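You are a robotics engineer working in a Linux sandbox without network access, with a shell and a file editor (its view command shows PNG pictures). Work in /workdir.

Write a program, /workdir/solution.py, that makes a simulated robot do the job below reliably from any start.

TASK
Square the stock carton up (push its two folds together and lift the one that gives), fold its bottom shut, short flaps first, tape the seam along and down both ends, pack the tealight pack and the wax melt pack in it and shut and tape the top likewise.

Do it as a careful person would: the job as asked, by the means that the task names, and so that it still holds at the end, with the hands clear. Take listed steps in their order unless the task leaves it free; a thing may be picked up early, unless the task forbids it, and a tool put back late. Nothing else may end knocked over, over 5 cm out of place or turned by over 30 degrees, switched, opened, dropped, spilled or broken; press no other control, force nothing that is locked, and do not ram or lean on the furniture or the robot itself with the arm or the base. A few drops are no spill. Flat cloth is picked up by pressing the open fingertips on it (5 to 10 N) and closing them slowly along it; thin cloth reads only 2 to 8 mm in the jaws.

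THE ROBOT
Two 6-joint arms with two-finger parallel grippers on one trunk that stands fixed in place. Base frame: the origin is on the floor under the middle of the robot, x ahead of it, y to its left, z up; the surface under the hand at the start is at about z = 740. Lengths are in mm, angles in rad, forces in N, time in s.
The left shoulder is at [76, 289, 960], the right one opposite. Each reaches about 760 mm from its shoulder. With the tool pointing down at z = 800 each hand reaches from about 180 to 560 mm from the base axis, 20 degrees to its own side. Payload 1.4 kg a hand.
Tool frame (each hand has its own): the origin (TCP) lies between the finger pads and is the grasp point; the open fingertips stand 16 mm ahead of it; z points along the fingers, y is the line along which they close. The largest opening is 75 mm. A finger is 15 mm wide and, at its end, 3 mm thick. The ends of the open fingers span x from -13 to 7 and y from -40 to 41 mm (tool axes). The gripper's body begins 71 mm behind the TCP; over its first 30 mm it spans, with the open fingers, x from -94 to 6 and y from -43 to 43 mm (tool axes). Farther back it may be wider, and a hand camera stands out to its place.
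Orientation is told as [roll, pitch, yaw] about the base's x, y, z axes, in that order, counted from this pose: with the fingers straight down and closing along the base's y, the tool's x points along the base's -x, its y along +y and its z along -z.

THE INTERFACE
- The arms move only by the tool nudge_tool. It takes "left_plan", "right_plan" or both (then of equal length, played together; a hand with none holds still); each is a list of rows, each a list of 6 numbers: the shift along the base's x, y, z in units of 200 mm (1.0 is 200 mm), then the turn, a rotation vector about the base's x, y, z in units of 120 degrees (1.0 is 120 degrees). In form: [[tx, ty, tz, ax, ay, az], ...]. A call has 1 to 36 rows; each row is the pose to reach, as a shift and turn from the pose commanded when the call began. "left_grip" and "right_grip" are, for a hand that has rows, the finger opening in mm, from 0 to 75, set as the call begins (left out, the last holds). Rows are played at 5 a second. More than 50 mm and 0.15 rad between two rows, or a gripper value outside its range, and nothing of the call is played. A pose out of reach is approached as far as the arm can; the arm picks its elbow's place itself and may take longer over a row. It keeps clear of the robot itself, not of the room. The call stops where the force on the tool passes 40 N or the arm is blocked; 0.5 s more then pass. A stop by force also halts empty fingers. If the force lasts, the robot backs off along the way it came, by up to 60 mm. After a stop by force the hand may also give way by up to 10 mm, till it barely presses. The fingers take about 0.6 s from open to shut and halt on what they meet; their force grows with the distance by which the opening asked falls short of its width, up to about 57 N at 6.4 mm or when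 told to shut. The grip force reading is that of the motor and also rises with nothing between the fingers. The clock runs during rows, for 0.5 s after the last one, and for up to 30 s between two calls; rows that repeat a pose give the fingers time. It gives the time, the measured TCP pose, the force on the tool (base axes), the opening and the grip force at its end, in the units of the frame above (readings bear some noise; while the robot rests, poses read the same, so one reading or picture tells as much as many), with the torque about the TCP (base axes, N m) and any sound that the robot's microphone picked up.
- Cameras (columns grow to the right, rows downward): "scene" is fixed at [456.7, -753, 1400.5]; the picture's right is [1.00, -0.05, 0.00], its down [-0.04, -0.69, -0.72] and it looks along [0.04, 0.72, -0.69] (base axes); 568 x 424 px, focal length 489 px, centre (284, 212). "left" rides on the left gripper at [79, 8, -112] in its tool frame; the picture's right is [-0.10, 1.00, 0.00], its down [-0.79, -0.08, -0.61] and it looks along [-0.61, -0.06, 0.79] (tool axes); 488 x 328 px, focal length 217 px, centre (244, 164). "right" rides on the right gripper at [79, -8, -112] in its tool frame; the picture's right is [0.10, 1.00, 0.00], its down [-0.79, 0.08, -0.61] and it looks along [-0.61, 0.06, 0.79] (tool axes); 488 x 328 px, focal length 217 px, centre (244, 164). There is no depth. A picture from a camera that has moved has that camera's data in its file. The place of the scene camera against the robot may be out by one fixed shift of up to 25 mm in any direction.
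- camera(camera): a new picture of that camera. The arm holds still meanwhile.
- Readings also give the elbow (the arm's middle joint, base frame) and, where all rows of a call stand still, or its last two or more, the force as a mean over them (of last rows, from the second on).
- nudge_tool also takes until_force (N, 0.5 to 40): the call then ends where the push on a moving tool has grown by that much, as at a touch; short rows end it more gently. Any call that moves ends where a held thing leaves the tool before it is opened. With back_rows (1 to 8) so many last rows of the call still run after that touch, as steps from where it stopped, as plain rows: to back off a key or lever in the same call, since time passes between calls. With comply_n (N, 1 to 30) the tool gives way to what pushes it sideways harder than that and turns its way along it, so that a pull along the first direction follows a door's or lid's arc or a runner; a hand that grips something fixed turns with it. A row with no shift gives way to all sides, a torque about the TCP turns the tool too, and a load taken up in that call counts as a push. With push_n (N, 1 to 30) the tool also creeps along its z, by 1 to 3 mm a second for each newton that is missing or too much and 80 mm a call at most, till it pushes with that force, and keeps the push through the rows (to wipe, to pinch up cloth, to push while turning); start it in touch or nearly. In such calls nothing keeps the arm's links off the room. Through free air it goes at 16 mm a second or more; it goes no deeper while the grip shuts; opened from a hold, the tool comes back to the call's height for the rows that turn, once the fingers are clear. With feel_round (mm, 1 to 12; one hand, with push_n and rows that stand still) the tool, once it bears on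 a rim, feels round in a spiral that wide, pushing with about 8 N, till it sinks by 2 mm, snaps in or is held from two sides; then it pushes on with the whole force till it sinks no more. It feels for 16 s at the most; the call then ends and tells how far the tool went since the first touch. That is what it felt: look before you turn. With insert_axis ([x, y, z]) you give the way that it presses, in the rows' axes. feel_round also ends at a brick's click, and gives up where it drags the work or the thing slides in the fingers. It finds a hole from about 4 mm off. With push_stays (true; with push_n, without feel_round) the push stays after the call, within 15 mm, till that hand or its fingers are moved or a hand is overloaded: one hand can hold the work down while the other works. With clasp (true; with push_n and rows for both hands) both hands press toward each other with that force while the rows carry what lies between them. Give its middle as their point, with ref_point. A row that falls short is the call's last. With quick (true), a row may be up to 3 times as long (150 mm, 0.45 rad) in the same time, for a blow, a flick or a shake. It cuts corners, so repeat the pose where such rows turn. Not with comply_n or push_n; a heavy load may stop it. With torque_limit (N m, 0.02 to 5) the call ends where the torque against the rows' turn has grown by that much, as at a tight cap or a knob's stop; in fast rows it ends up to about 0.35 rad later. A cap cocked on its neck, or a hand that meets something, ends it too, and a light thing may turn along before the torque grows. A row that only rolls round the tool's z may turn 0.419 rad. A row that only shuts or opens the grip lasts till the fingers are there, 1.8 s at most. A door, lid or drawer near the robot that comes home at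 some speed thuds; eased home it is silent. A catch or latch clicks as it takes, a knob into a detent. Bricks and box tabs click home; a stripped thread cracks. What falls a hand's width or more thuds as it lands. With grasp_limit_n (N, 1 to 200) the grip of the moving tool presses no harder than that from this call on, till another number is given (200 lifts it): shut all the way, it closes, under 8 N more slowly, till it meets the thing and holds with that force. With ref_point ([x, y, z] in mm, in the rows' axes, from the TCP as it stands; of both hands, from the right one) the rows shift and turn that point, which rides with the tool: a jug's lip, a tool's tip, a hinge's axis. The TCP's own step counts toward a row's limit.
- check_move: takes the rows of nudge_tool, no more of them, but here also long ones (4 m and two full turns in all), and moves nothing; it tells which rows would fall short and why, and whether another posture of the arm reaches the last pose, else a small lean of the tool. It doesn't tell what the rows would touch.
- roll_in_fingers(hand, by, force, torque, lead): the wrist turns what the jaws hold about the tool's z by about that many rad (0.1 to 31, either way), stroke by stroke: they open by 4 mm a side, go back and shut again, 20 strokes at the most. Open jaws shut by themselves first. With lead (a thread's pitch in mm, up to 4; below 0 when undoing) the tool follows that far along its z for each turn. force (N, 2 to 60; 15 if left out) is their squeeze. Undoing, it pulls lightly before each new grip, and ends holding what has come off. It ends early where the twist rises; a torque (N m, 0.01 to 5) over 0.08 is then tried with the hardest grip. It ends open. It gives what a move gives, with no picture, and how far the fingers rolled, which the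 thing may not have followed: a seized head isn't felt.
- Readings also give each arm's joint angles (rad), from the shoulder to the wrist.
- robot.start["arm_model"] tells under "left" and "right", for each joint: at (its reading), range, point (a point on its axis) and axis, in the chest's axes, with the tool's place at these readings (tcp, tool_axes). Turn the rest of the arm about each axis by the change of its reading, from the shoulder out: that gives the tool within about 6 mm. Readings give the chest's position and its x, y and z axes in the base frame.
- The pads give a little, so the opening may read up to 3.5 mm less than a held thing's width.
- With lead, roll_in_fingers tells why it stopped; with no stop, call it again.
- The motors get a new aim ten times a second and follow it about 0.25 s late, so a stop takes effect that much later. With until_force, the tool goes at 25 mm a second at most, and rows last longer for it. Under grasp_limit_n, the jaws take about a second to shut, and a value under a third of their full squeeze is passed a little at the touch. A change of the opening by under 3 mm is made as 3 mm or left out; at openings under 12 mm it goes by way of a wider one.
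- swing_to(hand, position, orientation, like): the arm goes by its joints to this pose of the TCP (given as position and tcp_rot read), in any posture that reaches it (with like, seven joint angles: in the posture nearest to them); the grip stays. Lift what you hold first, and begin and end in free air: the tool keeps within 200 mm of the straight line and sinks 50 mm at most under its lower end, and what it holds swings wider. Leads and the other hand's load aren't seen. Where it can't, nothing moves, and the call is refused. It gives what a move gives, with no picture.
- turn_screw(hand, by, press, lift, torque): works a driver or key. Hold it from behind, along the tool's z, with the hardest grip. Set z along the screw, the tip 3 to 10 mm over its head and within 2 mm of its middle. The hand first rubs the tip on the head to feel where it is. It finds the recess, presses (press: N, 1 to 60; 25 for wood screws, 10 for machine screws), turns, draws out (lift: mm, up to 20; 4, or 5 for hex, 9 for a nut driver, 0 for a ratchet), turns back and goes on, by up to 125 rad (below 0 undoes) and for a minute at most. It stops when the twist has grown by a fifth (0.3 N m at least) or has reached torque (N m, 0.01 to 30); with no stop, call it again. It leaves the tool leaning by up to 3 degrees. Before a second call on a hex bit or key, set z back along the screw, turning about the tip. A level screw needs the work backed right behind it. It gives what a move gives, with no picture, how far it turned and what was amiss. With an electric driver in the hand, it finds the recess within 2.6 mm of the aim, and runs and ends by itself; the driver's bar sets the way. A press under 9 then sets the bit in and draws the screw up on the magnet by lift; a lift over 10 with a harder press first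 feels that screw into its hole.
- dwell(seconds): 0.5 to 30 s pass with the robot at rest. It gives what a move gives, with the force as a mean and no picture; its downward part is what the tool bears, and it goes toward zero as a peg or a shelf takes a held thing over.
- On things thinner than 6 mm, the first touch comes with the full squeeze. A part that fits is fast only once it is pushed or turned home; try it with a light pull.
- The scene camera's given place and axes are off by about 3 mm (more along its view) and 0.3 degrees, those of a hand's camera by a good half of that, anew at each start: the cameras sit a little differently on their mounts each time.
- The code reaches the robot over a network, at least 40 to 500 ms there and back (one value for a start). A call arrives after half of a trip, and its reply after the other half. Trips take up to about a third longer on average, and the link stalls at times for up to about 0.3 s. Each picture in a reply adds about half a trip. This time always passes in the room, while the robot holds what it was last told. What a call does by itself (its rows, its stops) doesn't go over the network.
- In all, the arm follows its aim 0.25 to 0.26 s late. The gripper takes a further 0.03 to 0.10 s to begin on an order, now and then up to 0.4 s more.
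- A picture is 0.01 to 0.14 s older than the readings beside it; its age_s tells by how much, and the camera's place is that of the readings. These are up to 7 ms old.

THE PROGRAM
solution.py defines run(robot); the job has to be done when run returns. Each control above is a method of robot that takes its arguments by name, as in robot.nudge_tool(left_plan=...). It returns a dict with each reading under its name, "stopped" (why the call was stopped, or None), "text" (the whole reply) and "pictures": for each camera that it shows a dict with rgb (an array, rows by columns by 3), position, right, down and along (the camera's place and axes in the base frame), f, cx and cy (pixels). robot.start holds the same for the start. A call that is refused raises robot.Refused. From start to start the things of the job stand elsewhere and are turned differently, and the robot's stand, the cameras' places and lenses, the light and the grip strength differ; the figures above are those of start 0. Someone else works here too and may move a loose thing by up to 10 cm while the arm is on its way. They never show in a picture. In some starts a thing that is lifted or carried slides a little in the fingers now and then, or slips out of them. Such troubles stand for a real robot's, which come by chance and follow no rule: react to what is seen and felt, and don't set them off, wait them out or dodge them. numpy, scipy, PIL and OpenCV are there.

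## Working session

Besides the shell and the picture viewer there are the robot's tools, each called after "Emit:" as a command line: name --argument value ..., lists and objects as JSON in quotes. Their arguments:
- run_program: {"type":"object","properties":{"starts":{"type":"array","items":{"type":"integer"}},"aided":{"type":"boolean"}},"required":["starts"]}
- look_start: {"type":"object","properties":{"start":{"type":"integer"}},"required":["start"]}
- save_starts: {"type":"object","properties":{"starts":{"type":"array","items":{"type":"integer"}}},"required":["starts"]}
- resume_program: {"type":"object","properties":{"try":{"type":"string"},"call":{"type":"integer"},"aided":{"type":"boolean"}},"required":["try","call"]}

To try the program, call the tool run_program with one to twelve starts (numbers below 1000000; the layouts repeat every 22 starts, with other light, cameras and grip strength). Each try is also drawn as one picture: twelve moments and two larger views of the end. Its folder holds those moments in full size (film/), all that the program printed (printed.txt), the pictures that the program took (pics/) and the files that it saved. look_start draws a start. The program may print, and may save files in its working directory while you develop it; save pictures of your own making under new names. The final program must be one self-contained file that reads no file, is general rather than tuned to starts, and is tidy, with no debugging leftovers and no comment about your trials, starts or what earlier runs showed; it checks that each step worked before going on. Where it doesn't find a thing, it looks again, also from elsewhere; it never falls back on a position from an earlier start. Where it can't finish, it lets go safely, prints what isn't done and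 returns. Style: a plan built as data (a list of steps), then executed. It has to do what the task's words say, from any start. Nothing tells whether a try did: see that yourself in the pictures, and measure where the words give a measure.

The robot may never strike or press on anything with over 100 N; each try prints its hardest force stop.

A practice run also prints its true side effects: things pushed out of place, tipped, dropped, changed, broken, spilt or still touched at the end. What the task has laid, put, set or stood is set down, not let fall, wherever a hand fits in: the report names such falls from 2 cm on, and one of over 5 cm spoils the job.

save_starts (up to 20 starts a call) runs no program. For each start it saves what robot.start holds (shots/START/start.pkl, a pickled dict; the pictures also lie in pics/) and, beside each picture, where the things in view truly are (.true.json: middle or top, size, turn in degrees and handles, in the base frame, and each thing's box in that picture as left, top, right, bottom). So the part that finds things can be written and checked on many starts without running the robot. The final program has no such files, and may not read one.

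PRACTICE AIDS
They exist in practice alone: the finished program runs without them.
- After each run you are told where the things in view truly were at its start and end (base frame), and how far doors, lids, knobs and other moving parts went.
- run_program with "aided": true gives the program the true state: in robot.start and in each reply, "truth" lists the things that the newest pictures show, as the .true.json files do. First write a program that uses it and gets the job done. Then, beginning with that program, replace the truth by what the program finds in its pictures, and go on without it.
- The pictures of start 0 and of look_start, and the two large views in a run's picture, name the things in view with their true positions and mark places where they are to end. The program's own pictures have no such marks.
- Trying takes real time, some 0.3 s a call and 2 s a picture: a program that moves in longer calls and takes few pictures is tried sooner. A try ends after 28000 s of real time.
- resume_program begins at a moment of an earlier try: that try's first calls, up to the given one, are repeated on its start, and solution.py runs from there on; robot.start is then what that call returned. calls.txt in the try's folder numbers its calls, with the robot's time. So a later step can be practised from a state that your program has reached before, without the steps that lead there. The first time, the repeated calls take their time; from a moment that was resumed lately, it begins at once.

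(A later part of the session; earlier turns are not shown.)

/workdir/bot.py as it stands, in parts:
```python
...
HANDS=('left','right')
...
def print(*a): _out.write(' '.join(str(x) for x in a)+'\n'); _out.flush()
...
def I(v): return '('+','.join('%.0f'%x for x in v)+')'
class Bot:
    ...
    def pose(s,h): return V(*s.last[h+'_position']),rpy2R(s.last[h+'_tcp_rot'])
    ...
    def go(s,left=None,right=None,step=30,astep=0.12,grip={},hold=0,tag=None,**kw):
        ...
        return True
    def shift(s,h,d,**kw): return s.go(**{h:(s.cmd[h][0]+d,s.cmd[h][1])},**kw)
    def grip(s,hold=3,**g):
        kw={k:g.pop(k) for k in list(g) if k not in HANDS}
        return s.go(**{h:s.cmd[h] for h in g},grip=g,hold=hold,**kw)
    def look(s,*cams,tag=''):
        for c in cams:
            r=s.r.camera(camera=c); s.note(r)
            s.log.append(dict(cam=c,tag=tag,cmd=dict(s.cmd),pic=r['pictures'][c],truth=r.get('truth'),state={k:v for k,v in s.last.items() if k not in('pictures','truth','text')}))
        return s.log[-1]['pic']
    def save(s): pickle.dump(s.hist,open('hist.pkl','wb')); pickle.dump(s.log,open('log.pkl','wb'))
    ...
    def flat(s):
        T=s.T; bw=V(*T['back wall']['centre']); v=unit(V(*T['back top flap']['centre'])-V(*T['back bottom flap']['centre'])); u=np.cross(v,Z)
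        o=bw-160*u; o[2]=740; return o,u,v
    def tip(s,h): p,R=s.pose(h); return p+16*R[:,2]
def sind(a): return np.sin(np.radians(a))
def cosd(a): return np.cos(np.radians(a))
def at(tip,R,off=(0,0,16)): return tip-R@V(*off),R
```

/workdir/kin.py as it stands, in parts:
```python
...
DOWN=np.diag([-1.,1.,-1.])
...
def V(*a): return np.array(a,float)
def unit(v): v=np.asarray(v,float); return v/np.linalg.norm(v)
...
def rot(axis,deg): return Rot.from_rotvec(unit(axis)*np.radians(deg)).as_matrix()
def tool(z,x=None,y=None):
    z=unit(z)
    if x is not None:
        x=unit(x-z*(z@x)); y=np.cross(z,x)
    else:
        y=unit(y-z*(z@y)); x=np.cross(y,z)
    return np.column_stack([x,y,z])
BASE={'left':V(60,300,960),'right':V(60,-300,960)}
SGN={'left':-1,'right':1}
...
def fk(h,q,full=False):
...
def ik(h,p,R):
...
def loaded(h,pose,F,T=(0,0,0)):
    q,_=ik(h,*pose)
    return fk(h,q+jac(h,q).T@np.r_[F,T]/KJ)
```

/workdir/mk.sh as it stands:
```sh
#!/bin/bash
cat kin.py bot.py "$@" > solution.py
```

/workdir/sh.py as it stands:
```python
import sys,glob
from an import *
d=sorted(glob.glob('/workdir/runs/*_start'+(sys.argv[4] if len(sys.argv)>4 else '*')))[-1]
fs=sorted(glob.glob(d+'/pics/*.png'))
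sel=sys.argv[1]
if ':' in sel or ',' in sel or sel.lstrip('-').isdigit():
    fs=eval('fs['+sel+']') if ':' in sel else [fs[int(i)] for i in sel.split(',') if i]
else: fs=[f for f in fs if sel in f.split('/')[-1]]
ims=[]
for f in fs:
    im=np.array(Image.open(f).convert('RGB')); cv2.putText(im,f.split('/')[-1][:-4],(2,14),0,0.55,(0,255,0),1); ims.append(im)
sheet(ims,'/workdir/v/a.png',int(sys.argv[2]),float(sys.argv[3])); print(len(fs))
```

```bash
cd /workdir
cat > gun.py <<'E'
def gun_frame(b):
    t=b.T['blue tape gun']; return V(*t['centre']),rot(Z,t['yaw'])
def gun_grip(G,rev,beta=0,at=V(-55,-17,-2)):
    c,R=G; x,y,z=R.T
    return c+R@at,tool(sind(beta)*x-cosd(beta)*z,x=rev*x)
def up(p,d): return p[0]+d*Z,p[1]
READY=(V(420,-500,769),rot(Z,50))
def gun_move(b,A,B,beta=20):
    a=gun_grip(A,-1,beta); c=gun_grip(B,-1,beta)
    b.go(right=up(a,90),grip={'right':60}); b.go(right=a,tag='at gun',step=20,hold=1)
    b.grip(right=0,tag='shut'); b.go(right=up(a,40),tag='lift',hold=2); b.look('scene','right'); print(b.T['blue tape gun'])
    b.go(right=[up(c,40),c],tag='set',hold=1); b.grip(right=60); b.go(right=up(c,80))
def hand_for(roller,t,lam,G):
    x=-cosd(lam)*Z-sind(lam)*t; y=-t*cosd(lam)+Z*sind(lam); R=np.column_stack([x,y,np.cross(x,y)])
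    return gun_grip((roller-R@V(141.5,-50.5,0),R),1,*G)
E
cat > e3.py <<'E'
def run(robot):
    b=Bot(robot); b.look('scene','left','right')
    gun_move(b,gun_frame(b),READY)
    G=(0,V(-55,-17,-8)); a=gun_grip(READY,1,*G); m=(up(a,100)[0],DOWN)
    b.go(right=[m,(m[0],rot(Z,-70)@DOWN),up(a,100)],astep=0.14); b.look('scene','right'); print(b.T['blue tape gun'])
    a=gun_grip(gun_frame(b),1,*G)
    b.go(right=a,tag='at gun',step=20,hold=1); b.grip(right=0,tag='shut'); b.go(right=up(a,120),tag='lift',hold=2); b.look('scene','right'); print(b.T['blue tape gun'])
    o,u,v=b.flat(); s=o+200*u+9*Z+12*Z
    P=hand_for(s+100*Z,Y,10,G)
    b.go(left=(V(400,60,900),tool(V(0.5,-1,-1),x=-Z)),right=P,tag='over',hold=2); b.look('scene','left','right'); print(b.T['blue tape gun'])
    b.mem.update(s=s,G=G); b.grip(right=0,hold=1)
    b.save()
E
./mk.sh gun.py e3.py; python dry.py 9
```

```text
  !! out of reach at gun right 4 of 7 3 [-0.64, 0.72, 1.6, 0.82, 1.57, 2.1] [-0.57, 0.79, 1.63, 0.72, 1.57, 2.39]
  !! out of reach shut right 4 of 4 0 [-0.57, 0.79, 1.63, 0.72, 1.57, 2.39] [-0.57, 0.79, 1.63, 0.72, 1.57, 2.39]
  !! out of reach lift right 6 of 6 0 [-0.57, 0.73, 1.61, 0.81, 1.57, 2.39] [-0.57, 0.6, 1.44, 1.1, 1.57, 2.39]
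  !! out of reach over right 15 of 29 0 [-0.58, 0.61, 1.41, 1.17, 1.5, 2.47] [-0.52, 0.17, 1.97, 0.62, 0.46, -2.2]
dry ok
```

```bash
cd /workdir && python - <<'E'
s=open('bot.py').read()
s=s.replace("    def shift(s,","""    def arc(s,h,*poses,n=8):
        qs=[ik(h,*p)[0] for p in (s.cmd[h],)+poses]
        return [fk(h,a+(c-a)*k/n) for a,c in zip(qs,qs[1:]) for k in range(1,n+1)]
    def shift(s,""")
open('bot.py','w').write(s)
E
cat > e3.py <<'E'
def run(robot):
    b=Bot(robot); b.look('scene','left','right')
    gun_move(b,gun_frame(b),READY)
    G=(0,V(-55,-17,-8)); a=gun_grip(READY,1,*G)
    b.go(right=b.arc('right',up(a,100)),astep=0.14); b.look('scene','right'); print(b.T['blue tape gun'])
    b.go(right=a,tag='at gun',step=20,hold=1); b.grip(right=0,tag='shut'); b.go(right=up(a,120),tag='lift',hold=2); b.look('scene','right'); print(b.T['blue tape gun'])
    o,u,v=b.flat(); s=o+200*u+9*Z+12*Z
    P=hand_for(s+100*Z,Y,10,G)
    b.go(right=up(a,250))
    b.go(left=b.arc('left',(V(400,60,900),tool(V(0.5,-1,-1),x=-Z))),right=b.arc('right',P),tag='over',hold=2); b.look('scene','left','right'); print(b.T['blue tape gun'])
    b.mem.update(s=s,G=G); b.grip(right=0,hold=1)
    b.save()
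E
./mk.sh gun.py e3.py; python dry.py 9
```

```text
  !! out of reach None right 2 of 5 3 [-0.75, 0.63, 0.98, 1.54, 1.57, 1.52] [-0.75, 0.67, 0.8, 1.67, 1.57, 1.52]
  !! out of reach over right 1 of 29 0 [-0.72, 0.64, 0.86, 1.6, 1.58, 1.47] [-0.72, 0.64, 0.86, 1.6, 1.58, 1.47]
dry ok
```

Emit:
run_program --starts '[9]' --aided true

```text
start 9: the program crashed; ended at 27 s after 21 calls; force stops 0; side effects: wk tape gun is still touched; picture: runs/012_start9/film.png
truly, at the start (base frame, mm): stock carton middle [473.0, -70.0, 742.0], turned -90.0 degrees; tealight pack middle [422.0, 255.0, 760.0], turned 95.0 degrees; stock carton inside top [428.0, -70.0, 823.0], turned -90.0 degrees; wax melt pack middle [617.0, 223.0, 758.0], turned -167.0 degrees; blue tape gun middle [502.0, -491.0, 769.0], turned 10.0 degrees; stock carton back bottom flap middle [382.0, -230.0, 751.0], turned to 0.0 degrees (shut 90.0, open 0.0); stock carton back wall middle [473.0, -230.0, 751.0], turned to 178.0 degrees (shut 90.0, open 0.0); stock carton back top flap middle [564.0, -230.0, 751.0], turned to 0.0 degrees (shut 90.0, open 0.0)
truly, at the end (base frame, mm): stock carton middle [473.0, -70.0, 742.0], turned -90.0 degrees; tealight pack middle [422.0, 255.0, 760.0], turned 95.0 degrees; wax melt pack middle [617.0, 223.0, 758.0], turned -167.0 degrees; blue tape gun middle [415.0, -511.0, 969.0], turned 49.0 degrees; stock carton back bottom flap middle [382.0, -230.0, 751.0], turned to 0.0 degrees (shut 90.0, open 0.0); stock carton back wall middle [473.0, -230.0, 751.0], turned to 178.0 degrees (shut 90.0, open 0.0); stock carton back top flap middle [564.0, -230.0, 751.0], turned to 0.0 degrees (shut 90.0, open 0.0)
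truly, parts that move: stock carton back bottom flap turns from 90 (shut) to 0 (open) degrees: 0 at the start, 0 to 0 on the way, 0 at the end; stock carton back wall turns from 90 (shut) to 0 (open) degrees: 178 at the start, 178 to 178 on the way, 178 at the end; stock carton back top flap turns from 90 (shut) to 0 (open) degrees: 0 at the start, 0 to 0 on the way, 0 at the end; stock carton front bottom flap turns from 90 (shut) to 0 (open) degrees: 0 at the start, 0 to 0 on the way, 0 at the end; stock carton right wall turns from 90 (shut) to 0 (open) degrees: 2 at the start, 2 to 2 on the way, 2 at the end; stock carton right bottom flap turns from 90 (shut) to 0 (open) degrees: -0 at the start, -0 to -0 on the way, -0 at the end; stock carton right top flap turns from 90 (shut) to 0 (open) degrees: -0 at the start, -0 to -0 on the way, -0 at the end
Traceback (most recent call last):
  File "solution.py", line 167, in run
    b.go(right=up(a,250))
    ~~~~^^^^^^^^^^^^^^^^^
  File "solution.py", line 113, in go
    s.show('REACH'); s.save(); raise RuntimeError('reach')
                               ^^^^^^^^^^^^^^^^^^^^^^^^^^^
RuntimeError: reach
```

```bash
cd /workdir && ./last.sh | cut -c1-320; python sh.py 3: 3 0.8
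```

```text
/workdir/runs/012_start9
[at gun] t=4.6 | R (454,-519,774) e(3,-2,7) F(0,-0,2) w60
[shut] t=6.4 | R (454,-520,774) e(3,-2,7) F(3,-0,3) w22
[lift] t=7.8 | R (440,-511,786) e(-11,7,-21) F(-1,2,-5) w22
{'name': 'blue tape gun', 'centre': [487.0, -483.0, 778.0], 'size': [307.0, 125.0, 58.0], 'yaw': 9.0, 'tilt': 4, 'foot_top_z': [739.0, 817.0], 'handles': [[398.0, -515.0, 782.0]]}
[set] t=10.6 | R (398,-557,774) e(0,-4,7) F(1,-2,4) w22
{'name': 'blue tape gun', 'centre': [419.0, -505.0, 769.0], 'size': [307.0, 125.0, 58.0], 'yaw': 49.0, 'tilt': 0, 'foot_top_z': [740.0, 798.0], 'handles': [[371.0, -587.0, 769.0]]}
[at gun] t=21.8 | R (401,-554,768) e(3,-1,7) F(1,-0,2) w60
[shut] t=23.6 | R (400,-554,768) e(2,-1,7) F(2,-2,2) w22
[lift] t=25.4 | R (391,-554,860) e(-6,-1,-22) F(-1,1,-6) w22
{'name': 'blue tape gun', 'centre': [412.0, -507.0, 858.0], 'size': [307.0, 125.0, 58.0], 'yaw': 49.0, 'tilt': 3, 'foot_top_z': [821.0, 895.0], 'handles': [[364.0, -589.0, 861.0]]}
  !! out of reach None right 2 of 5 3 [-0.75, 0.63, 0.98, 1.54, 1.57, 1.52] [-0.75, 0.67, 0.8, 1.67, 1.57, 1.52]
[REACH] t=27.3 | R (395,-556,970) e(-2,-3,-40) F(-3,2,-6) w22
     > right hand out of reach, approached as far as the arm can: row 5 (row 5: joint 4 at its end (1 is at the shoulder); short by 25.0 mm and 0.0 rad)
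9
```

View /workdir/v/a.png

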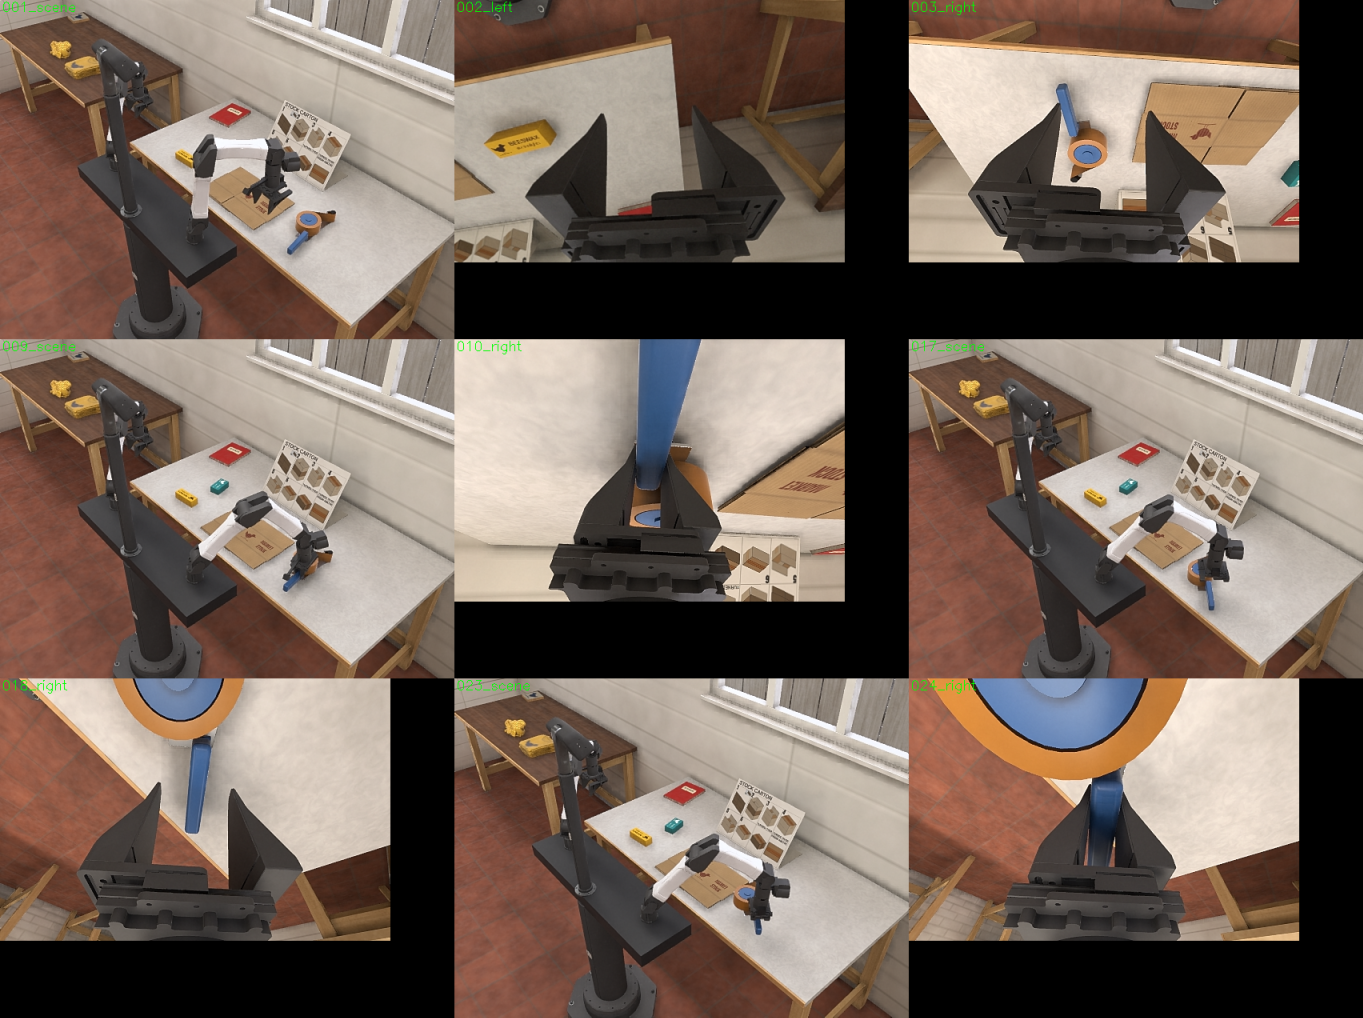

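```bash
cd /workdir && tail -5 runs/012_start9/calls.txt | cut -c1-150; cat >> gun.py <<'E'
def gun_loaded(b,roller,t,lam,G,F=V(0,0,0)):
    p,R=hand_for(roller,t,lam,G); W=4.5*Z; com=p+70*R[:,0]
    return loaded('right',(p,R),W+F,(np.cross(com-p,W)+np.cross(roller-p,F))/1000)
def roller_at(b,G):
    p,R=b.pose('right'); p0,R0=gun_grip((V(0,0,0),np.eye(3)),1,*G); Rg=R@R0.T
    return p+Rg@(V(141.5,-50.5,0)-p0),Rg
E
cat > e3.py <<'E'
def run(robot):
    b=Bot(robot,'012_start9')
    G=(0,V(-55,-17,-2)); s=V(473,-300,740+10+12)
    def P(d,lam,F=0): return gun_loaded(b,s+V(*d),Y,lam,G,-F*Z)
    def see(tag):
        b.look('left',tag=tag); r,Rg=roller_at(b,G); print('   roller',I(r-s),'x',I(100*Rg[:,0]),[ (k,t['centre']) for k,t in b.T.items() if 'tape' in k or k=='stock carton'])
    L=(V(590,-50,870),tool(V(-0.5,-1,-0.6),x=Z))
    L=(V(470,-90,830),tool(V(0.2,-1,-1),x=-X))
    b.go(left=b.arc('left',L),right=b.arc('right',P((0,0,80),10)),tag='over',hold=2); see('over')
    b.go(right=P((0,0,10),10),tag='near',hold=2); see('near')
    b.go(right=P((0,0,0),10,3),tag='press',hold=2); see('press')
    b.go(right=P((0,30,0),10,3),tag='30',hold=2,step=10); see('30')
    b.go(right=P((0,80,0),10,3),tag='80',hold=2,step=10); see('80')
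    b.go(right=P((0,80,30),10,0),tag='up',hold=2,step=10); see('up')
    b.look('scene')
    b.save()
E
./mk.sh gun.py e3.py; python dry.py runs/012_start9
```

```text
17 23.6 s nudge_tool
18 25.4 s nudge_tool
19 25.5 s camera
20 25.7 s camera
21 27.3 s nudge_tool
dry ok
```

Emit:
resume_program --try "012_start9" --call 18 --aided true

```text
start 9: the program ran to its end; ended at 43 s after 13 calls; force stops 0; side effects: wk tape gun is still touched; picture: runs/013_start9/film.png
truly, at the start (base frame, mm): stock carton middle [473.0, -70.0, 742.0], turned -90.0 degrees; tealight pack middle [422.0, 255.0, 760.0], turned 95.0 degrees; stock carton inside top [428.0, -70.0, 823.0], turned -90.0 degrees; wax melt pack middle [617.0, 223.0, 758.0], turned -167.0 degrees; blue tape gun middle [502.0, -491.0, 769.0], turned 10.0 degrees; stock carton back bottom flap middle [382.0, -230.0, 751.0], turned to 0.0 degrees (shut 90.0, open 0.0); stock carton back wall middle [473.0, -230.0, 751.0], turned to 178.0 degrees (shut 90.0, open 0.0); stock carton back top flap middle [564.0, -230.0, 751.0], turned to 0.0 degrees (shut 90.0, open 0.0)
truly, at the end (base frame, mm): tealight pack middle [422.0, 255.0, 760.0], turned 95.0 degrees; stock carton inside top [428.0, -70.0, 824.0], turned -90.0 degrees; wax melt pack middle [617.0, 223.0, 758.0], turned -167.0 degrees; blue tape gun middle [475.0, -245.0, 937.0], turned -77.0 degrees; stock carton left wall middle [473.0, -40.0, 748.0], turned to 2.0 degrees (shut 90.0, open 0.0); stock carton front bottom flap middle [382.0, -70.0, 742.0], turned to -0.0 degrees (shut 90.0, open 0.0); stock carton front top flap middle [564.0, -70.0, 742.0], turned to -0.0 degrees (shut 90.0, open 0.0);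 stock carton left bottom flap middle [386.0, -40.0, 748.0], turned to 0.0 degrees (shut 90.0, open 0.0); stock carton left top flap middle [560.0, -40.0, 748.0], turned to 0.0 degrees (shut 90.0, open 0.0); stock carton back wall middle [473.0, -230.0, 751.0], turned to 178.0 degrees (shut 90.0, open 0.0); stock carton back bottom flap middle [382.0, -230.0, 751.0], turned to 0.0 degrees (shut 90.0, open 0.0); stock carton back top flap middle [564.0, -230.0, 751.0], turned to 0.0 degrees (shut 90.0, open 0.0); carton leaflet middle [867.0, -150.0, 873.0], turned -90.0 degrees
truly, parts that move: stock carton back bottom flap turns from 90 (shut) to 0 (open) degrees: 0 at the start, 0 to 0 on the way, 0 at the end; stock carton back wall turns from 90 (shut) to 0 (open) degrees: 178 at the start, 178 to 178 on the way, 178 at the end; stock carton back top flap turns from 90 (shut) to 0 (open) degrees: 0 at the start, 0 to 0 on the way, 0 at the end; stock carton front bottom flap turns from 90 (shut) to 0 (open) degrees: 0 at the start, 0 to 0 on the way, -0 at the end; stock carton left wall turns from 90 (shut) to 0 (open) degrees: 2 at the start, 2 to 2 on the way, 2 at the end; stock carton front top flap turns from 90 (shut) to 0 (open) degrees: 0 at the start, 0 to 0 on the way, -0 at the end; stock carton left bottom flap turns from 90 (shut) to 0 (open) degrees: 0 at the start, 0 to 0 on the way, 0 at the end; stock carton left top flap turns from 90 (shut) to 0 (open) degrees: 0 at the start, 0 to 0 on the way, 0 at the end
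```

```bash
cd /workdir && ./last.sh | cut -c1-320; python sh.py -7: 3 1
```

```text
/workdir/runs/013_start9
[over] t=32.8 | L (470,-85,833) e(0,5,3) F(-6,3,1) w75 | R (478,-300,1043) e(-1,-1,-45) F(5,-0,-4) w22
   roller (3,1,82) x (-0,-16,-99) [('stock carton', [473.0, -70.0, 742.0]), ('blue tape gun', [479.0, -326.0, 990.0])]
[near] t=34.6 | R (475,-298,978) e(-7,1,-37) F(1,-1,0) w22
   roller (3,3,17) x (1,-16,-99) [('stock carton', [473.0, -70.0, 742.0]), ('blue tape gun', [477.0, -323.0, 926.0])]
[press] t=36.1 | R (473,-298,960) e(-5,1,-16) F(-0,-1,3) w22
   roller (-4,2,-2) x (-1,-16,-99) [('stock carton', [473.0, -70.0, 742.0]), ('blue tape gun', [474.0, -324.0, 908.0])]
[30] t=38.1 | R (472,-271,961) e(-6,-2,-15) F(-4,-2,2) w22
   roller (-4,28,-1) x (-0,-17,-99) [('stock carton', [473.0, -70.0, 742.0]), ('blue tape gun', [473.0, -297.0, 910.0])]
[80] t=40.5 | R (472,-221,962) e(-6,-3,-12) F(-3,-3,1) w22
   roller (-2,78,1) x (0,-17,-99) [('stock carton', [473.0, -70.0, 742.0]), ('blue tape gun', [474.0, -247.0, 912.0])]
[up] t=42.8 | R (474,-219,989) e(-7,-2,-43) F(-0,-0,-9) w22
   roller (-0,81,28) x (0,-17,-99) [('stock carton', [473.0, -70.0, 742.0]), ('blue tape gun', [475.0, -245.0, 937.0])]
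7
```

View /workdir/v/a.png

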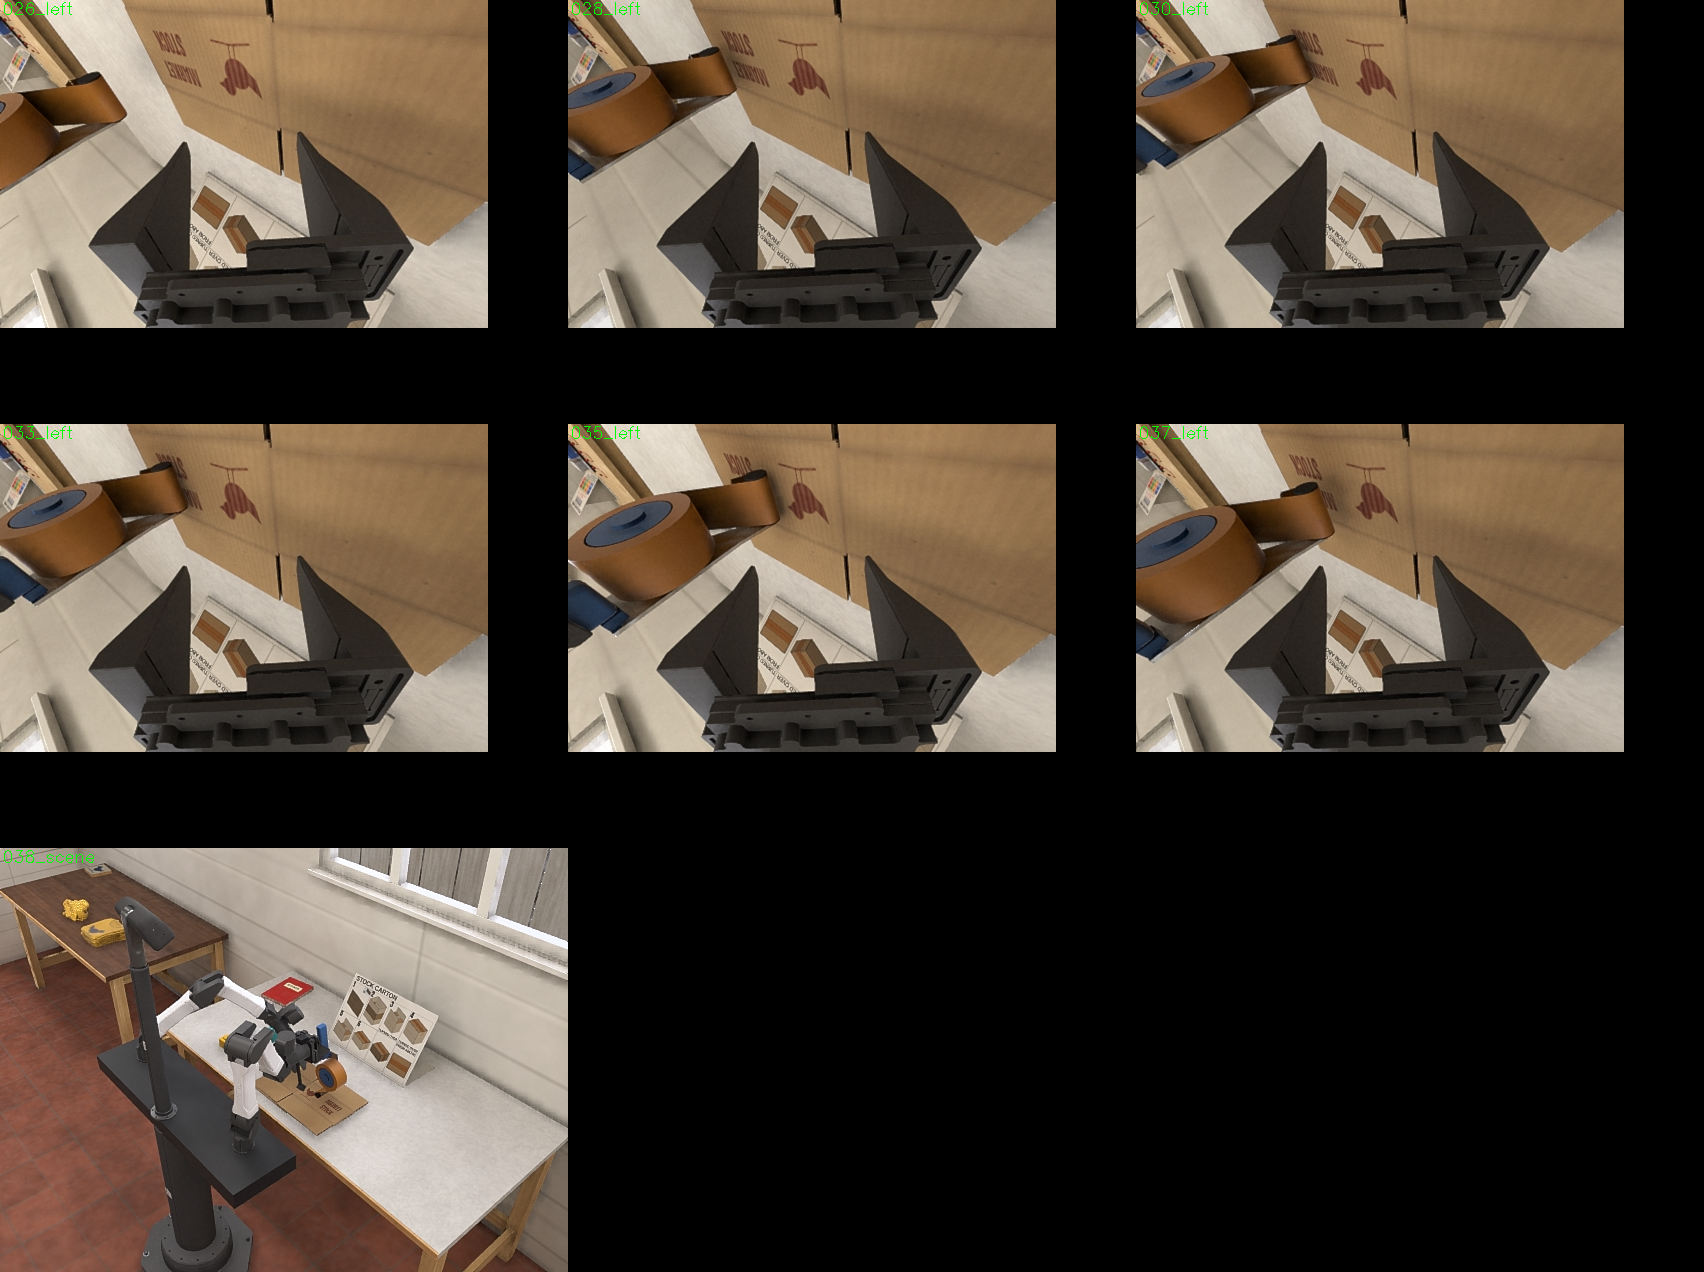

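```bash
cd /workdir && cat > e3.py <<'E'
def run(robot):
    b=Bot(robot,'012_start9')
    G=(0,V(-55,-17,-2)); s=V(473,-320,740+10+12)
    def P(d,lam,F=0): return gun_loaded(b,s+V(*d),Y,lam,G,-F*Z)
    def see(tag):
        b.look('left',tag=tag); r,Rg=roller_at(b,G); print('   roller',I(r-s),'x',I(100*Rg[:,0]),[ (k,t['centre']) for k,t in b.T.items() if 'tape' in k or k=='stock carton'])
    L=(V(620,-200,800),tool(V(0.2,-1,-0.6),x=Z))
    L=(V(470,-90,830),tool(V(0.2,-1,-1),x=-X))
    b.go(left=b.arc('left',L),right=b.arc('right',P((0,0,80),10)),tag='over',hold=2)
    b.go(right=P((0,0,0),10,10),tag='press',hold=2)
    b.go(right=P((0,40,0),10,10),tag='40',hold=2,step=10); see('40')
    b.go(right=P((0,40,20),10,0),tag='up',hold=2,step=10); see('up')
    b.go(right=[P((0,40,20),-25,0),P((0,40,0),-25,10)],tag='press',hold=2); see('press')
    b.go(right=P((0,80,0),-25,10),tag='80',hold=2,step=10); see('80')
    b.go(right=P((0,80,30),-25,0),tag='up',hold=2,step=10); see('up')
    b.look('scene')
    b.save()
E
./mk.sh gun.py e3.py; python dry.py runs/012_start9
```

```text
dry ok
```

Emit:
resume_program --try "012_start9" --call 18 --aided true

```text
start 9: the program ran to its end; ended at 49 s after 13 calls; force stops 0; side effects: wk tape gun is still touched; picture: runs/014_start9/film.png
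truly, at the start (base frame, mm): stock carton middle [473.0, -70.0, 742.0], turned -90.0 degrees; tealight pack middle [422.0, 255.0, 760.0], turned 95.0 degrees; stock carton inside top [428.0, -70.0, 823.0], turned -90.0 degrees; wax melt pack middle [617.0, 223.0, 758.0], turned -167.0 degrees; blue tape gun middle [502.0, -491.0, 769.0], turned 10.0 degrees; stock carton back bottom flap middle [382.0, -230.0, 751.0], turned to 0.0 degrees (shut 90.0, open 0.0); stock carton back wall middle [473.0, -230.0, 751.0], turned to 178.0 degrees (shut 90.0, open 0.0); stock carton back top flap middle [564.0, -230.0, 751.0], turned to 0.0 degrees (shut 90.0, open 0.0)
truly, at the end (base frame, mm): tealight pack middle [422.0, 255.0, 760.0], turned 95.0 degrees; stock carton inside top [428.0, -70.0, 824.0], turned -90.0 degrees; blue tape gun middle [471.0, -347.0, 895.0], turned 88.0 degrees; stock carton left wall middle [473.0, -40.0, 748.0], turned to 2.0 degrees (shut 90.0, open 0.0); stock carton front top flap middle [564.0, -70.0, 742.0], turned to -0.0 degrees (shut 90.0, open 0.0); stock carton front bottom flap middle [382.0, -70.0, 742.0], turned to -0.0 degrees (shut 90.0, open 0.0); stock carton left top flap middle [560.0, -40.0, 748.0], turned to 0.0 degrees (shut 90.0, open 0.0); stock carton left bottom flap middle [386.0, -40.0, 748.0], turned to 0.0 degrees (shut 90.0, open 0.0); stock carton back wall middle [473.0, -230.0, 751.0], turned to 178.0 degrees (shut 90.0, open 0.0); stock carton back top flap middle [564.0, -230.0, 751.0], turned to 0.0 degrees (shut 90.0, open 0.0); stock carton back bottom flap middle [382.0, -230.0, 751.0], turned to 0.0 degrees (shut 90.0, open 0.0); carton leaflet middle [867.0, -150.0, 873.0], turned -90.0 degrees
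truly, parts that move: stock carton back bottom flap turns from 90 (shut) to 0 (open) degrees: 0 at the start, 0 to 0 on the way, 0 at the end; stock carton back wall turns from 90 (shut) to 0 (open) degrees: 178 at the start, 178 to 178 on the way, 178 at the end; stock carton back top flap turns from 90 (shut) to 0 (open) degrees: 0 at the start, 0 to 0 on the way, 0 at the end; stock carton left wall turns from 90 (shut) to 0 (open) degrees: 2 at the start, 2 to 2 on the way, 2 at the end; stock carton front top flap turns from 90 (shut) to 0 (open) degrees: 0 at the start, 0 to 0 on the way, -0 at the end; stock carton front bottom flap turns from 90 (shut) to 0 (open) degrees: 0 at the start, 0 to 0 on the way, -0 at the end; stock carton left top flap turns from 90 (shut) to 0 (open) degrees: 0 at the start, 0 to 0 on the way, 0 at the end; stock carton left bottom flap turns from 90 (shut) to 0 (open) degrees: 0 at the start, 0 to 0 on the way, 0 at the end
```

```bash
cd /workdir && ./last.sh | cut -c1-320; python sh.py -6:-1 3 0.9
```

```text
/workdir/runs/014_start9
[over] t=32.8 | L (470,-86,833) e(0,4,3) F(-5,3,1) w75 | R (478,-320,1043) e(-1,-1,-46) F(5,-0,-4) w22
[press] t=35.0 | R (473,-319,956) e(15,-1,45) F(-0,-1,8) w22
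[40] t=36.8 | R (472,-286,958) e(13,-5,46) F(-1,-2,6) w22
   roller (-6,30,-4) x (-2,-19,-98) [('stock carton', [473.0, -70.0, 746.0]), ('blue tape gun', [473.0, -314.0, 909.0])]
[up] t=40.4 | R (472,-281,976) e(-10,-3,-48) F(-1,-0,-7) w22
   roller (-5,38,15) x (-1,-17,-99) [('stock carton', [473.0, -70.0, 746.0]), ('blue tape gun', [472.0, -307.0, 924.0])]
[press] t=43.2 | R (472,-391,918) e(5,3,24) F(-2,0,7) w22
   roller (-9,41,-8) x (-3,42,-91) [('stock carton', [473.0, -70.0, 746.0]), ('blue tape gun', [471.0, -382.0, 865.0])]
[80] t=45.1 | R (474,-360,921) e(11,-5,32) F(1,-3,2) w22
   roller (-2,72,-7) x (-1,41,-91) [('stock carton', [473.0, -70.0, 746.0]), ('blue tape gun', [475.0, -353.0, 867.0])]
[up] t=48.5 | R (472,-354,952) e(-10,0,-42) F(-1,-1,-7) w22
   roller (-4,80,27) x (-0,43,-90) [('stock carton', [473.0, -70.0, 746.0]), ('blue tape gun', [471.0, -347.0, 895.0])]
5
```

View /workdir/v/a.png

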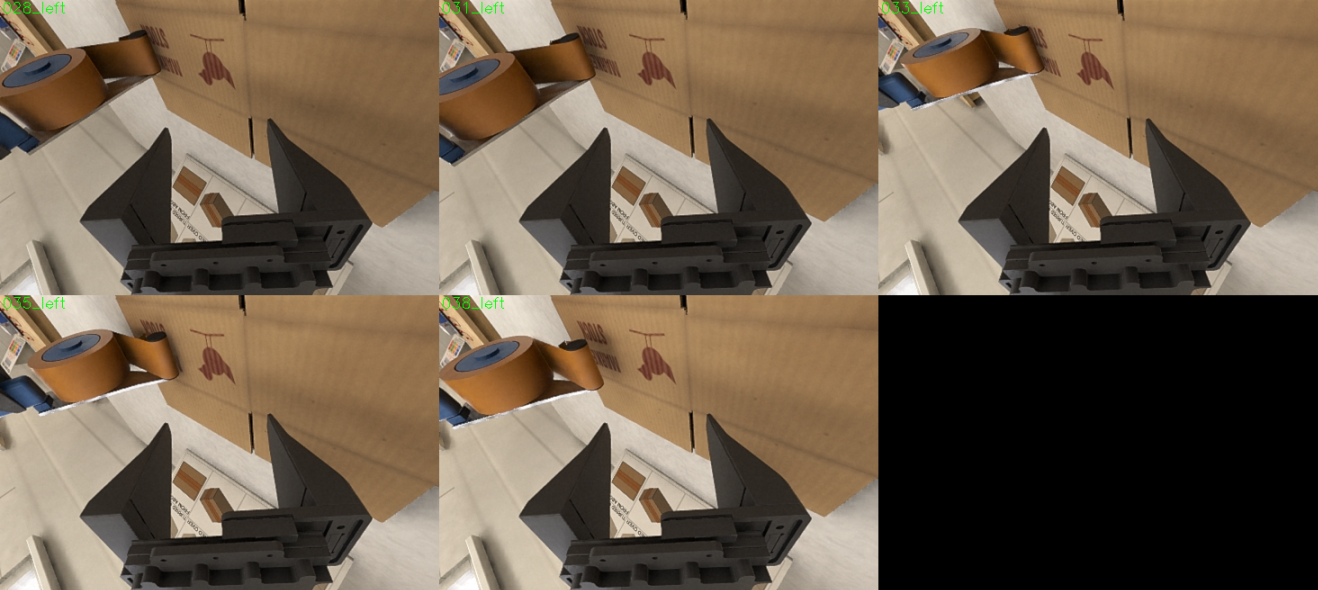

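```bash
cd /workdir
cat > /tmp/r1.py <<'E'
import sys; sys.path.insert(0,'/workdir')
from kin import *
np.set_printoptions(precision=2,suppress=True,linewidth=200)
sind=lambda a:np.sin(np.radians(a)); cosd=lambda a:np.cos(np.radians(a))
def m(cx,cy,zz,ph,gam,sx,half=113):
    r=9
    for h,g in(('right',1),('left',-1)):
        t=-cosd(ph)*Z+sind(ph)*X; z=g*Y*cosd(gam)+t*sind(gam); R=tool(z,x=sx*t)
        p=V(cx,cy-g*half,zz)-16*z
        r=min(r,ik(h,p,R)[1],ik(h,*loaded(h,(p,R),7*g*Y))[1],ik(h,p-30*g*Y,R)[1])
    return r
for gam,sx in((20,-1),(20,1),(30,-1),(30,1)):
  for cy in(0,-80):
    print(gam,sx,cy)
    for cx in(420,470,520): print('   ',cx,np.array([m(cx,cy,830,ph,gam,sx) for ph in(-40,-30,-20,0,50,60,70,80)]),np.array([m(cx,cy,880,ph,gam,sx) for ph in(-40,-30,-20,0,50,60,70,80)]))
E
python /tmp/r1.py
```

```text
20 -1 0
    420 [ 0.18  0.3   0.3   0.3   0.25  0.24  0.21 -0.02] [0.07 0.23 0.3  0.3  0.25 0.24 0.23 0.12]
    470 [-0.01  0.17  0.3   0.3   0.26  0.25  0.24  0.17] [-0.1   0.08  0.26  0.3   0.26  0.25  0.24  0.24]
    520 [-0.36 -0.09  0.15  0.3   0.27  0.26  0.25  0.25] [-0.4  -0.16  0.06  0.3   0.27  0.26  0.25  0.25]
20 -1 -80
    420 [-0.17 -0.18 -0.16 -0.09  0.18  0.14  0.08 -0.06] [-0.21 -0.18 -0.16 -0.09  0.18  0.14  0.08  0.03]
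    470 [-0.33 -0.2  -0.09 -0.03  0.19  0.14  0.09  0.06] [-0.41 -0.28 -0.15 -0.03  0.19  0.14  0.09  0.06]
    520 [-0.67 -0.58 -0.45  0.02  0.19  0.15  0.11  0.08] [-0.77 -0.67 -0.45 -0.06  0.19  0.15  0.11  0.08]
20 1 0
    420 [ 0.    0.22  0.23  0.26  0.32  0.18 -0.11 -0.37] [-0.12  0.1   0.23  0.26  0.32  0.32  0.12 -0.17]
    470 [-0.28  0.02  0.23  0.25  0.32  0.32  0.1  -0.14] [-0.41 -0.11  0.16  0.25  0.32  0.32  0.29  0.02]
    520 [-0.5  -0.36  0.03  0.25  0.31  0.32  0.29  0.05] [-0.59 -0.45 -0.13  0.25  0.31  0.32  0.32  0.19]
20 1 -80
    420 [-0.34 -0.17 -0.01 -0.08 -0.43 -0.47 -0.45 -0.36] [-0.46 -0.3  -0.14 -0.08 -0.43 -0.47 -0.45 -0.26]
    470 [-0.74 -0.42 -0.18 -0.03 -0.25 -0.23 -0.15 -0.15] [-0.83 -0.55 -0.31 -0.03 -0.25 -0.23 -0.15  0.01]
    520 [-0.72 -0.63 -0.53  0.02 -0.12 -0.08  0.02  0.04] [-0.81 -0.72 -0.62 -0.07 -0.12 -0.08  0.02  0.1 ]
30 -1 0
    420 [ 0.13  0.33  0.45  0.45  0.44  0.38  0.12 -0.13] [0.02 0.2  0.4  0.45 0.44 0.43 0.29 0.03]
    470 [-0.08  0.14  0.37  0.45  0.44  0.43  0.3   0.06] [-0.18  0.03  0.25  0.45  0.44  0.43  0.43  0.19]
    520 [-0.48 -0.17  0.14  0.46  0.45  0.44  0.44  0.24] [-0.58 -0.27  0.03  0.46  0.45  0.44  0.44  0.35]
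30 -1 -80
    420 [-0.11  0.04  0.02  0.04  0.24  0.23  0.04 -0.15] [-0.21 -0.07  0.02  0.04  0.24  0.26  0.2   0.  ]
    470 [-0.35 -0.15  0.04  0.09  0.26  0.28  0.22  0.04] [-0.43 -0.25 -0.07  0.09  0.26  0.28  0.24  0.17]
    520 [-0.62 -0.51 -0.29  0.13  0.28  0.3   0.27  0.22] [-0.71 -0.6  -0.4   0.13  0.28  0.3   0.27  0.25]
30 1 0
    420 [-0.04  0.21  0.38  0.42  0.39  0.15 -0.18 -0.46] [-0.18  0.07  0.31  0.42  0.41  0.32  0.09 -0.25]
    470 [-0.49 -0.02  0.28  0.42  0.54  0.35  0.05 -0.23] [-0.58 -0.17  0.14  0.42  0.54  0.52  0.26 -0.04]
    520 [-0.53 -0.34 -0.03  0.42  0.52  0.51  0.23 -0.03] [-0.58 -0.44 -0.29  0.42  0.52  0.53  0.41  0.13]
30 1 -80
    420 [-0.31 -0.09  0.12  0.17  0.1   0.11 -0.16 -0.41] [-0.44 -0.23 -0.03  0.17  0.1   0.13  0.09 -0.2 ]
    470 [-0.66 -0.36 -0.06  0.21  0.17  0.21  0.05 -0.19] [-0.76 -0.54 -0.21  0.21  0.17  0.21  0.24 -0.02]
    520 [-0.65 -0.54 -0.42  0.24  0.23  0.27  0.22 -0.01] [-0.74 -0.63 -0.52  0.14  0.23  0.27  0.32  0.14]
```

```bash
cd /workdir && cat > sq.py <<'E'
def box(b,cams=('scene','left','right')):
    """true tube frame: centre, [u,v,w], alpha"""
    T={}
    for c in cams:
        b.look(c); T.update({n:b.T[n] for n in b.fresh})
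    al=[T[n]['now'] for n in('left wall','right wall') if n in T]+[180-T[n]['now'] for n in('back wall',) if n in T]
    a=al[0] if al else 90; e=V(cosd(a),0,sind(a)); n=V(-sind(a),0,cosd(a))
    W={'front':(V(0,0,0),Z,51),'left':(V(-110,0,1.75)+80*e+1.75*n,-n,47),'right':(V(110,0,1.75)+80*e-1.75*n,n,47),'back':(160*e+3.5*Z,-Z,51)}
    P=[];Q=[]
    for k,(c,inw,h) in W.items():
        nm='stock carton' if k=='front' else k+' wall'
        if nm in T: P.append(c);Q.append(T[nm]['centre'])
        for s,f in((1,'top'),(-1,'bottom')):
            t=T.get(f'{k} {f} flap')
            if t: P.append(c+s*Y*(h+40*cosd(t['now'])+1.75*sind(t['now']))+inw*(40*sind(t['now'])+1.75*(1-cosd(t['now'])))); Q.append(t['centre'])
    P=np.array(P)-(80*e+1.75*Z);Q=np.array(Q,float); R=Rot.align_vectors(Q-Q.mean(0),P-P.mean(0))[0].as_matrix(); c=Q.mean(0)-R@P.mean(0)
    print('  box',I(c),'u',I(100*R[:,0]),'v',I(100*R[:,1]),'a',a,'n',len(P),'err %.1f'%np.abs(P@R.T+c-Q).max(),' '.join(f"{''.join(w[0] for w in n.split()[:2])}={t['now']:.0f}" for n,t in sorted(T.items()) if 'flap' in n and abs(t['now'])>3))
    return c,R,a
def lean(h,p,out=0,side=0):
    """tool pointing down, leaning away from the arm's base"""
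    r=unit((p-BASE[h])*V(1,1,0)); return tool(-Z+np.tan(np.radians(out))*r+np.tan(np.radians(side))*SGN[h]*Y,x=-r)
def drag(b,goal=V(455,-70,740)):
    for k in range(5):
        c,R,a=box(b); c[2]=740; u=R[:,0]; turn=(-90-np.degrees(np.arctan2(u[1],u[0]))+180)%360-180
        if abs(turn)<4 and np.linalg.norm(c-goal)<20: return c-79*u,u,R[:,1]
        t=np.clip(turn,-50,50); d=rot(Z,-t/2)@Y*100
        def P(h,s,z,F=0):
            p=c+(goal-c)*s-SGN[h]*(rot(Z,t*s)@d)+z*Z
            return loaded(h,at(p,lean(h,p,25)),-F*Z)
        b.go(**{h:b.arc(h,P(h,0,70)) for h in HANDS},grip={'left':0,'right':0})
        b.go(**{h:P(h,0,9,5) for h in HANDS},tag='press',step=15,hold=1)
        b.go(**{h:[P(h,s,9,5) for s in np.linspace(0.2,1.05,5)] for h in HANDS},tag='drag',step=15,hold=1)
        b.go(**{h:[P(h,1,25),P(h,1,150)] for h in HANDS})
def square(b,o,u,v):
    RL=tool(1.1*u+0.1*v-Z,x=-v)
    def RR(phi): return tool(-np.tan(np.radians(phi))*u+0.25*v-Z,x=-v)
    pl=o-110*u; pr=o+270*u
    b.go(left=b.arc('left',at(pl-25*u+100*Z,RL)),right=b.arc('right',at(pr+20*u+100*Z,RR(0))),grip={'left':0,'right':0})
    b.go(left=at(pl-15*u-2*Z,RL),right=at(pr+18*u-2*Z,RR(0)),step=15)
    def fold(a): return pl+(222+160*cosd(a))*u+160*sind(a)*Z
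    def P(a,F):
        B=fold(a); d=unit(B-pl); phi=max(-np.degrees(np.arcsin(d[2])),-20)
        return loaded('left',at(pl,RL),F*(d@u)*u-2*Z),loaded('right',at(B-4*Z,RR(phi)),-F*d)
    def push(*aF,see=False):
        L,R=zip(*[P(*x) for x in aF]); b.go(left=list(L),right=list(R),tag=str(aF[-1]),step=10,hold=1)
        print('    D %.0f'%np.linalg.norm(b.tip('right')-b.tip('left')))
        if see: box(b,['scene'])
    push((0,5),(0,12))
    push((6,18),(12,27),see=True)
    push((25,16),(40,11),see=True)
    push((60,8),(80,7),(100,7),see=True)
    push((115,8),(128,9),(138,10),see=True)
    b.go(right=b.cmd['right'],hold=4)
    L,R=zip(*[P(*x) for x in((120,4),(100,0))])
    b.go(left=[L[0],at(pl-30*u+10*Z,RL),at(pl-70*u+40*Z,RL),at(pl-70*u+120*Z,RL)],right=list(R)+[at(fold(80)+30*u+30*Z,RR(0)),at(fold(80)+60*u+60*Z,RR(10))],step=15,tag='away')
def clasp_roll(b,c,n,half,h0,h1,goal,F=6,gam=30):
    """c: clasp centre, n: horizontal wall normal toward left hand"""
    f=np.cross(n,Z)
    t0=-cosd(70)*Z+sind(70)*f
    def P(h,s,gap=0,F=0,dz=0):
        g=SGN[h]; z=g*n*cosd(gam)+t0*sind(gam); R=tool(z,x=-t0)
        T=rot(Z,s*np.degrees(np.arctan2(n[0],n[1])))@rot(n,90*s)
        m=c+(goal-c)*s; m[2]=740+h0*cosd(90*s)+h1*sind(90*s)+dz
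        return loaded(h,at(m-T@(g*n*(half+gap)),T@R),F*g*(T@n))
    b.go(**{h:b.arc(h,P(h,0,45,0,100)) for h in HANDS},grip={'left':45,'right':45})
    b.go(**{h:P(h,0,35) for h in HANDS},tag='beside')
    b.go(**{h:P(h,0,0,F) for h in HANDS},tag='clasp',step=10,hold=1)
    b.go(**{h:P(h,0,0,F,20) for h in HANDS},tag='lift',step=10,hold=1); box(b,['scene'])
    b.go(**{h:[P(h,s,0,F,20) for s in np.linspace(0.1,1,10)] for h in HANDS},tag='rolled',step=15,hold=1); box(b,['scene'])
    b.go(**{h:P(h,1,0,F,-4) for h in HANDS},tag='set',step=8,hold=1); box(b,['scene'])
    b.go(**{h:P(h,1,40,0,0) for h in HANDS},tag='open',step=10)
E
cat > e2.py <<'E'
def run(robot):
    b=Bot(robot)
    square(b,*drag(b)); c,R,a=box(b)
    clasp_roll(b,c,-R[:,0],113.5,83.5,131,V(450,0,0)); box(b)
    b.save()
E
./mk.sh sq.py e2.py; python dry.py 9 2>&1 | tail -8 | cut -c1-200
```

```text
Traceback (most recent call last):
  File "/workdir/dry.py", line 25, in <module>
    try: runpy.run_path('/workdir/solution.py')['run'](f)
         ~~~~~~~~~~~~~~~~~~~~~~~~~~~~~~~~~~~~~~~~~~~~~^^^
  File "/workdir/solution.py", line 217, in run
    square(b,*drag(b)); c,R,a=box(b)
    ~~~~~~^^^^^^^^^^^^
TypeError: Value after * must be an iterable, not NoneType
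```

```bash
cd /workdir && sed -i 's/if abs(turn)<4 and np.linalg.norm(c-goal)<20: return/if k==4 or abs(turn)<4 and np.linalg.norm(c-goal)<20: return/' sq.py && ./mk.sh sq.py e2.py; python dry.py 9 2>&1 | tail -8 | cut -c1-200
```

```text
dry ok
```

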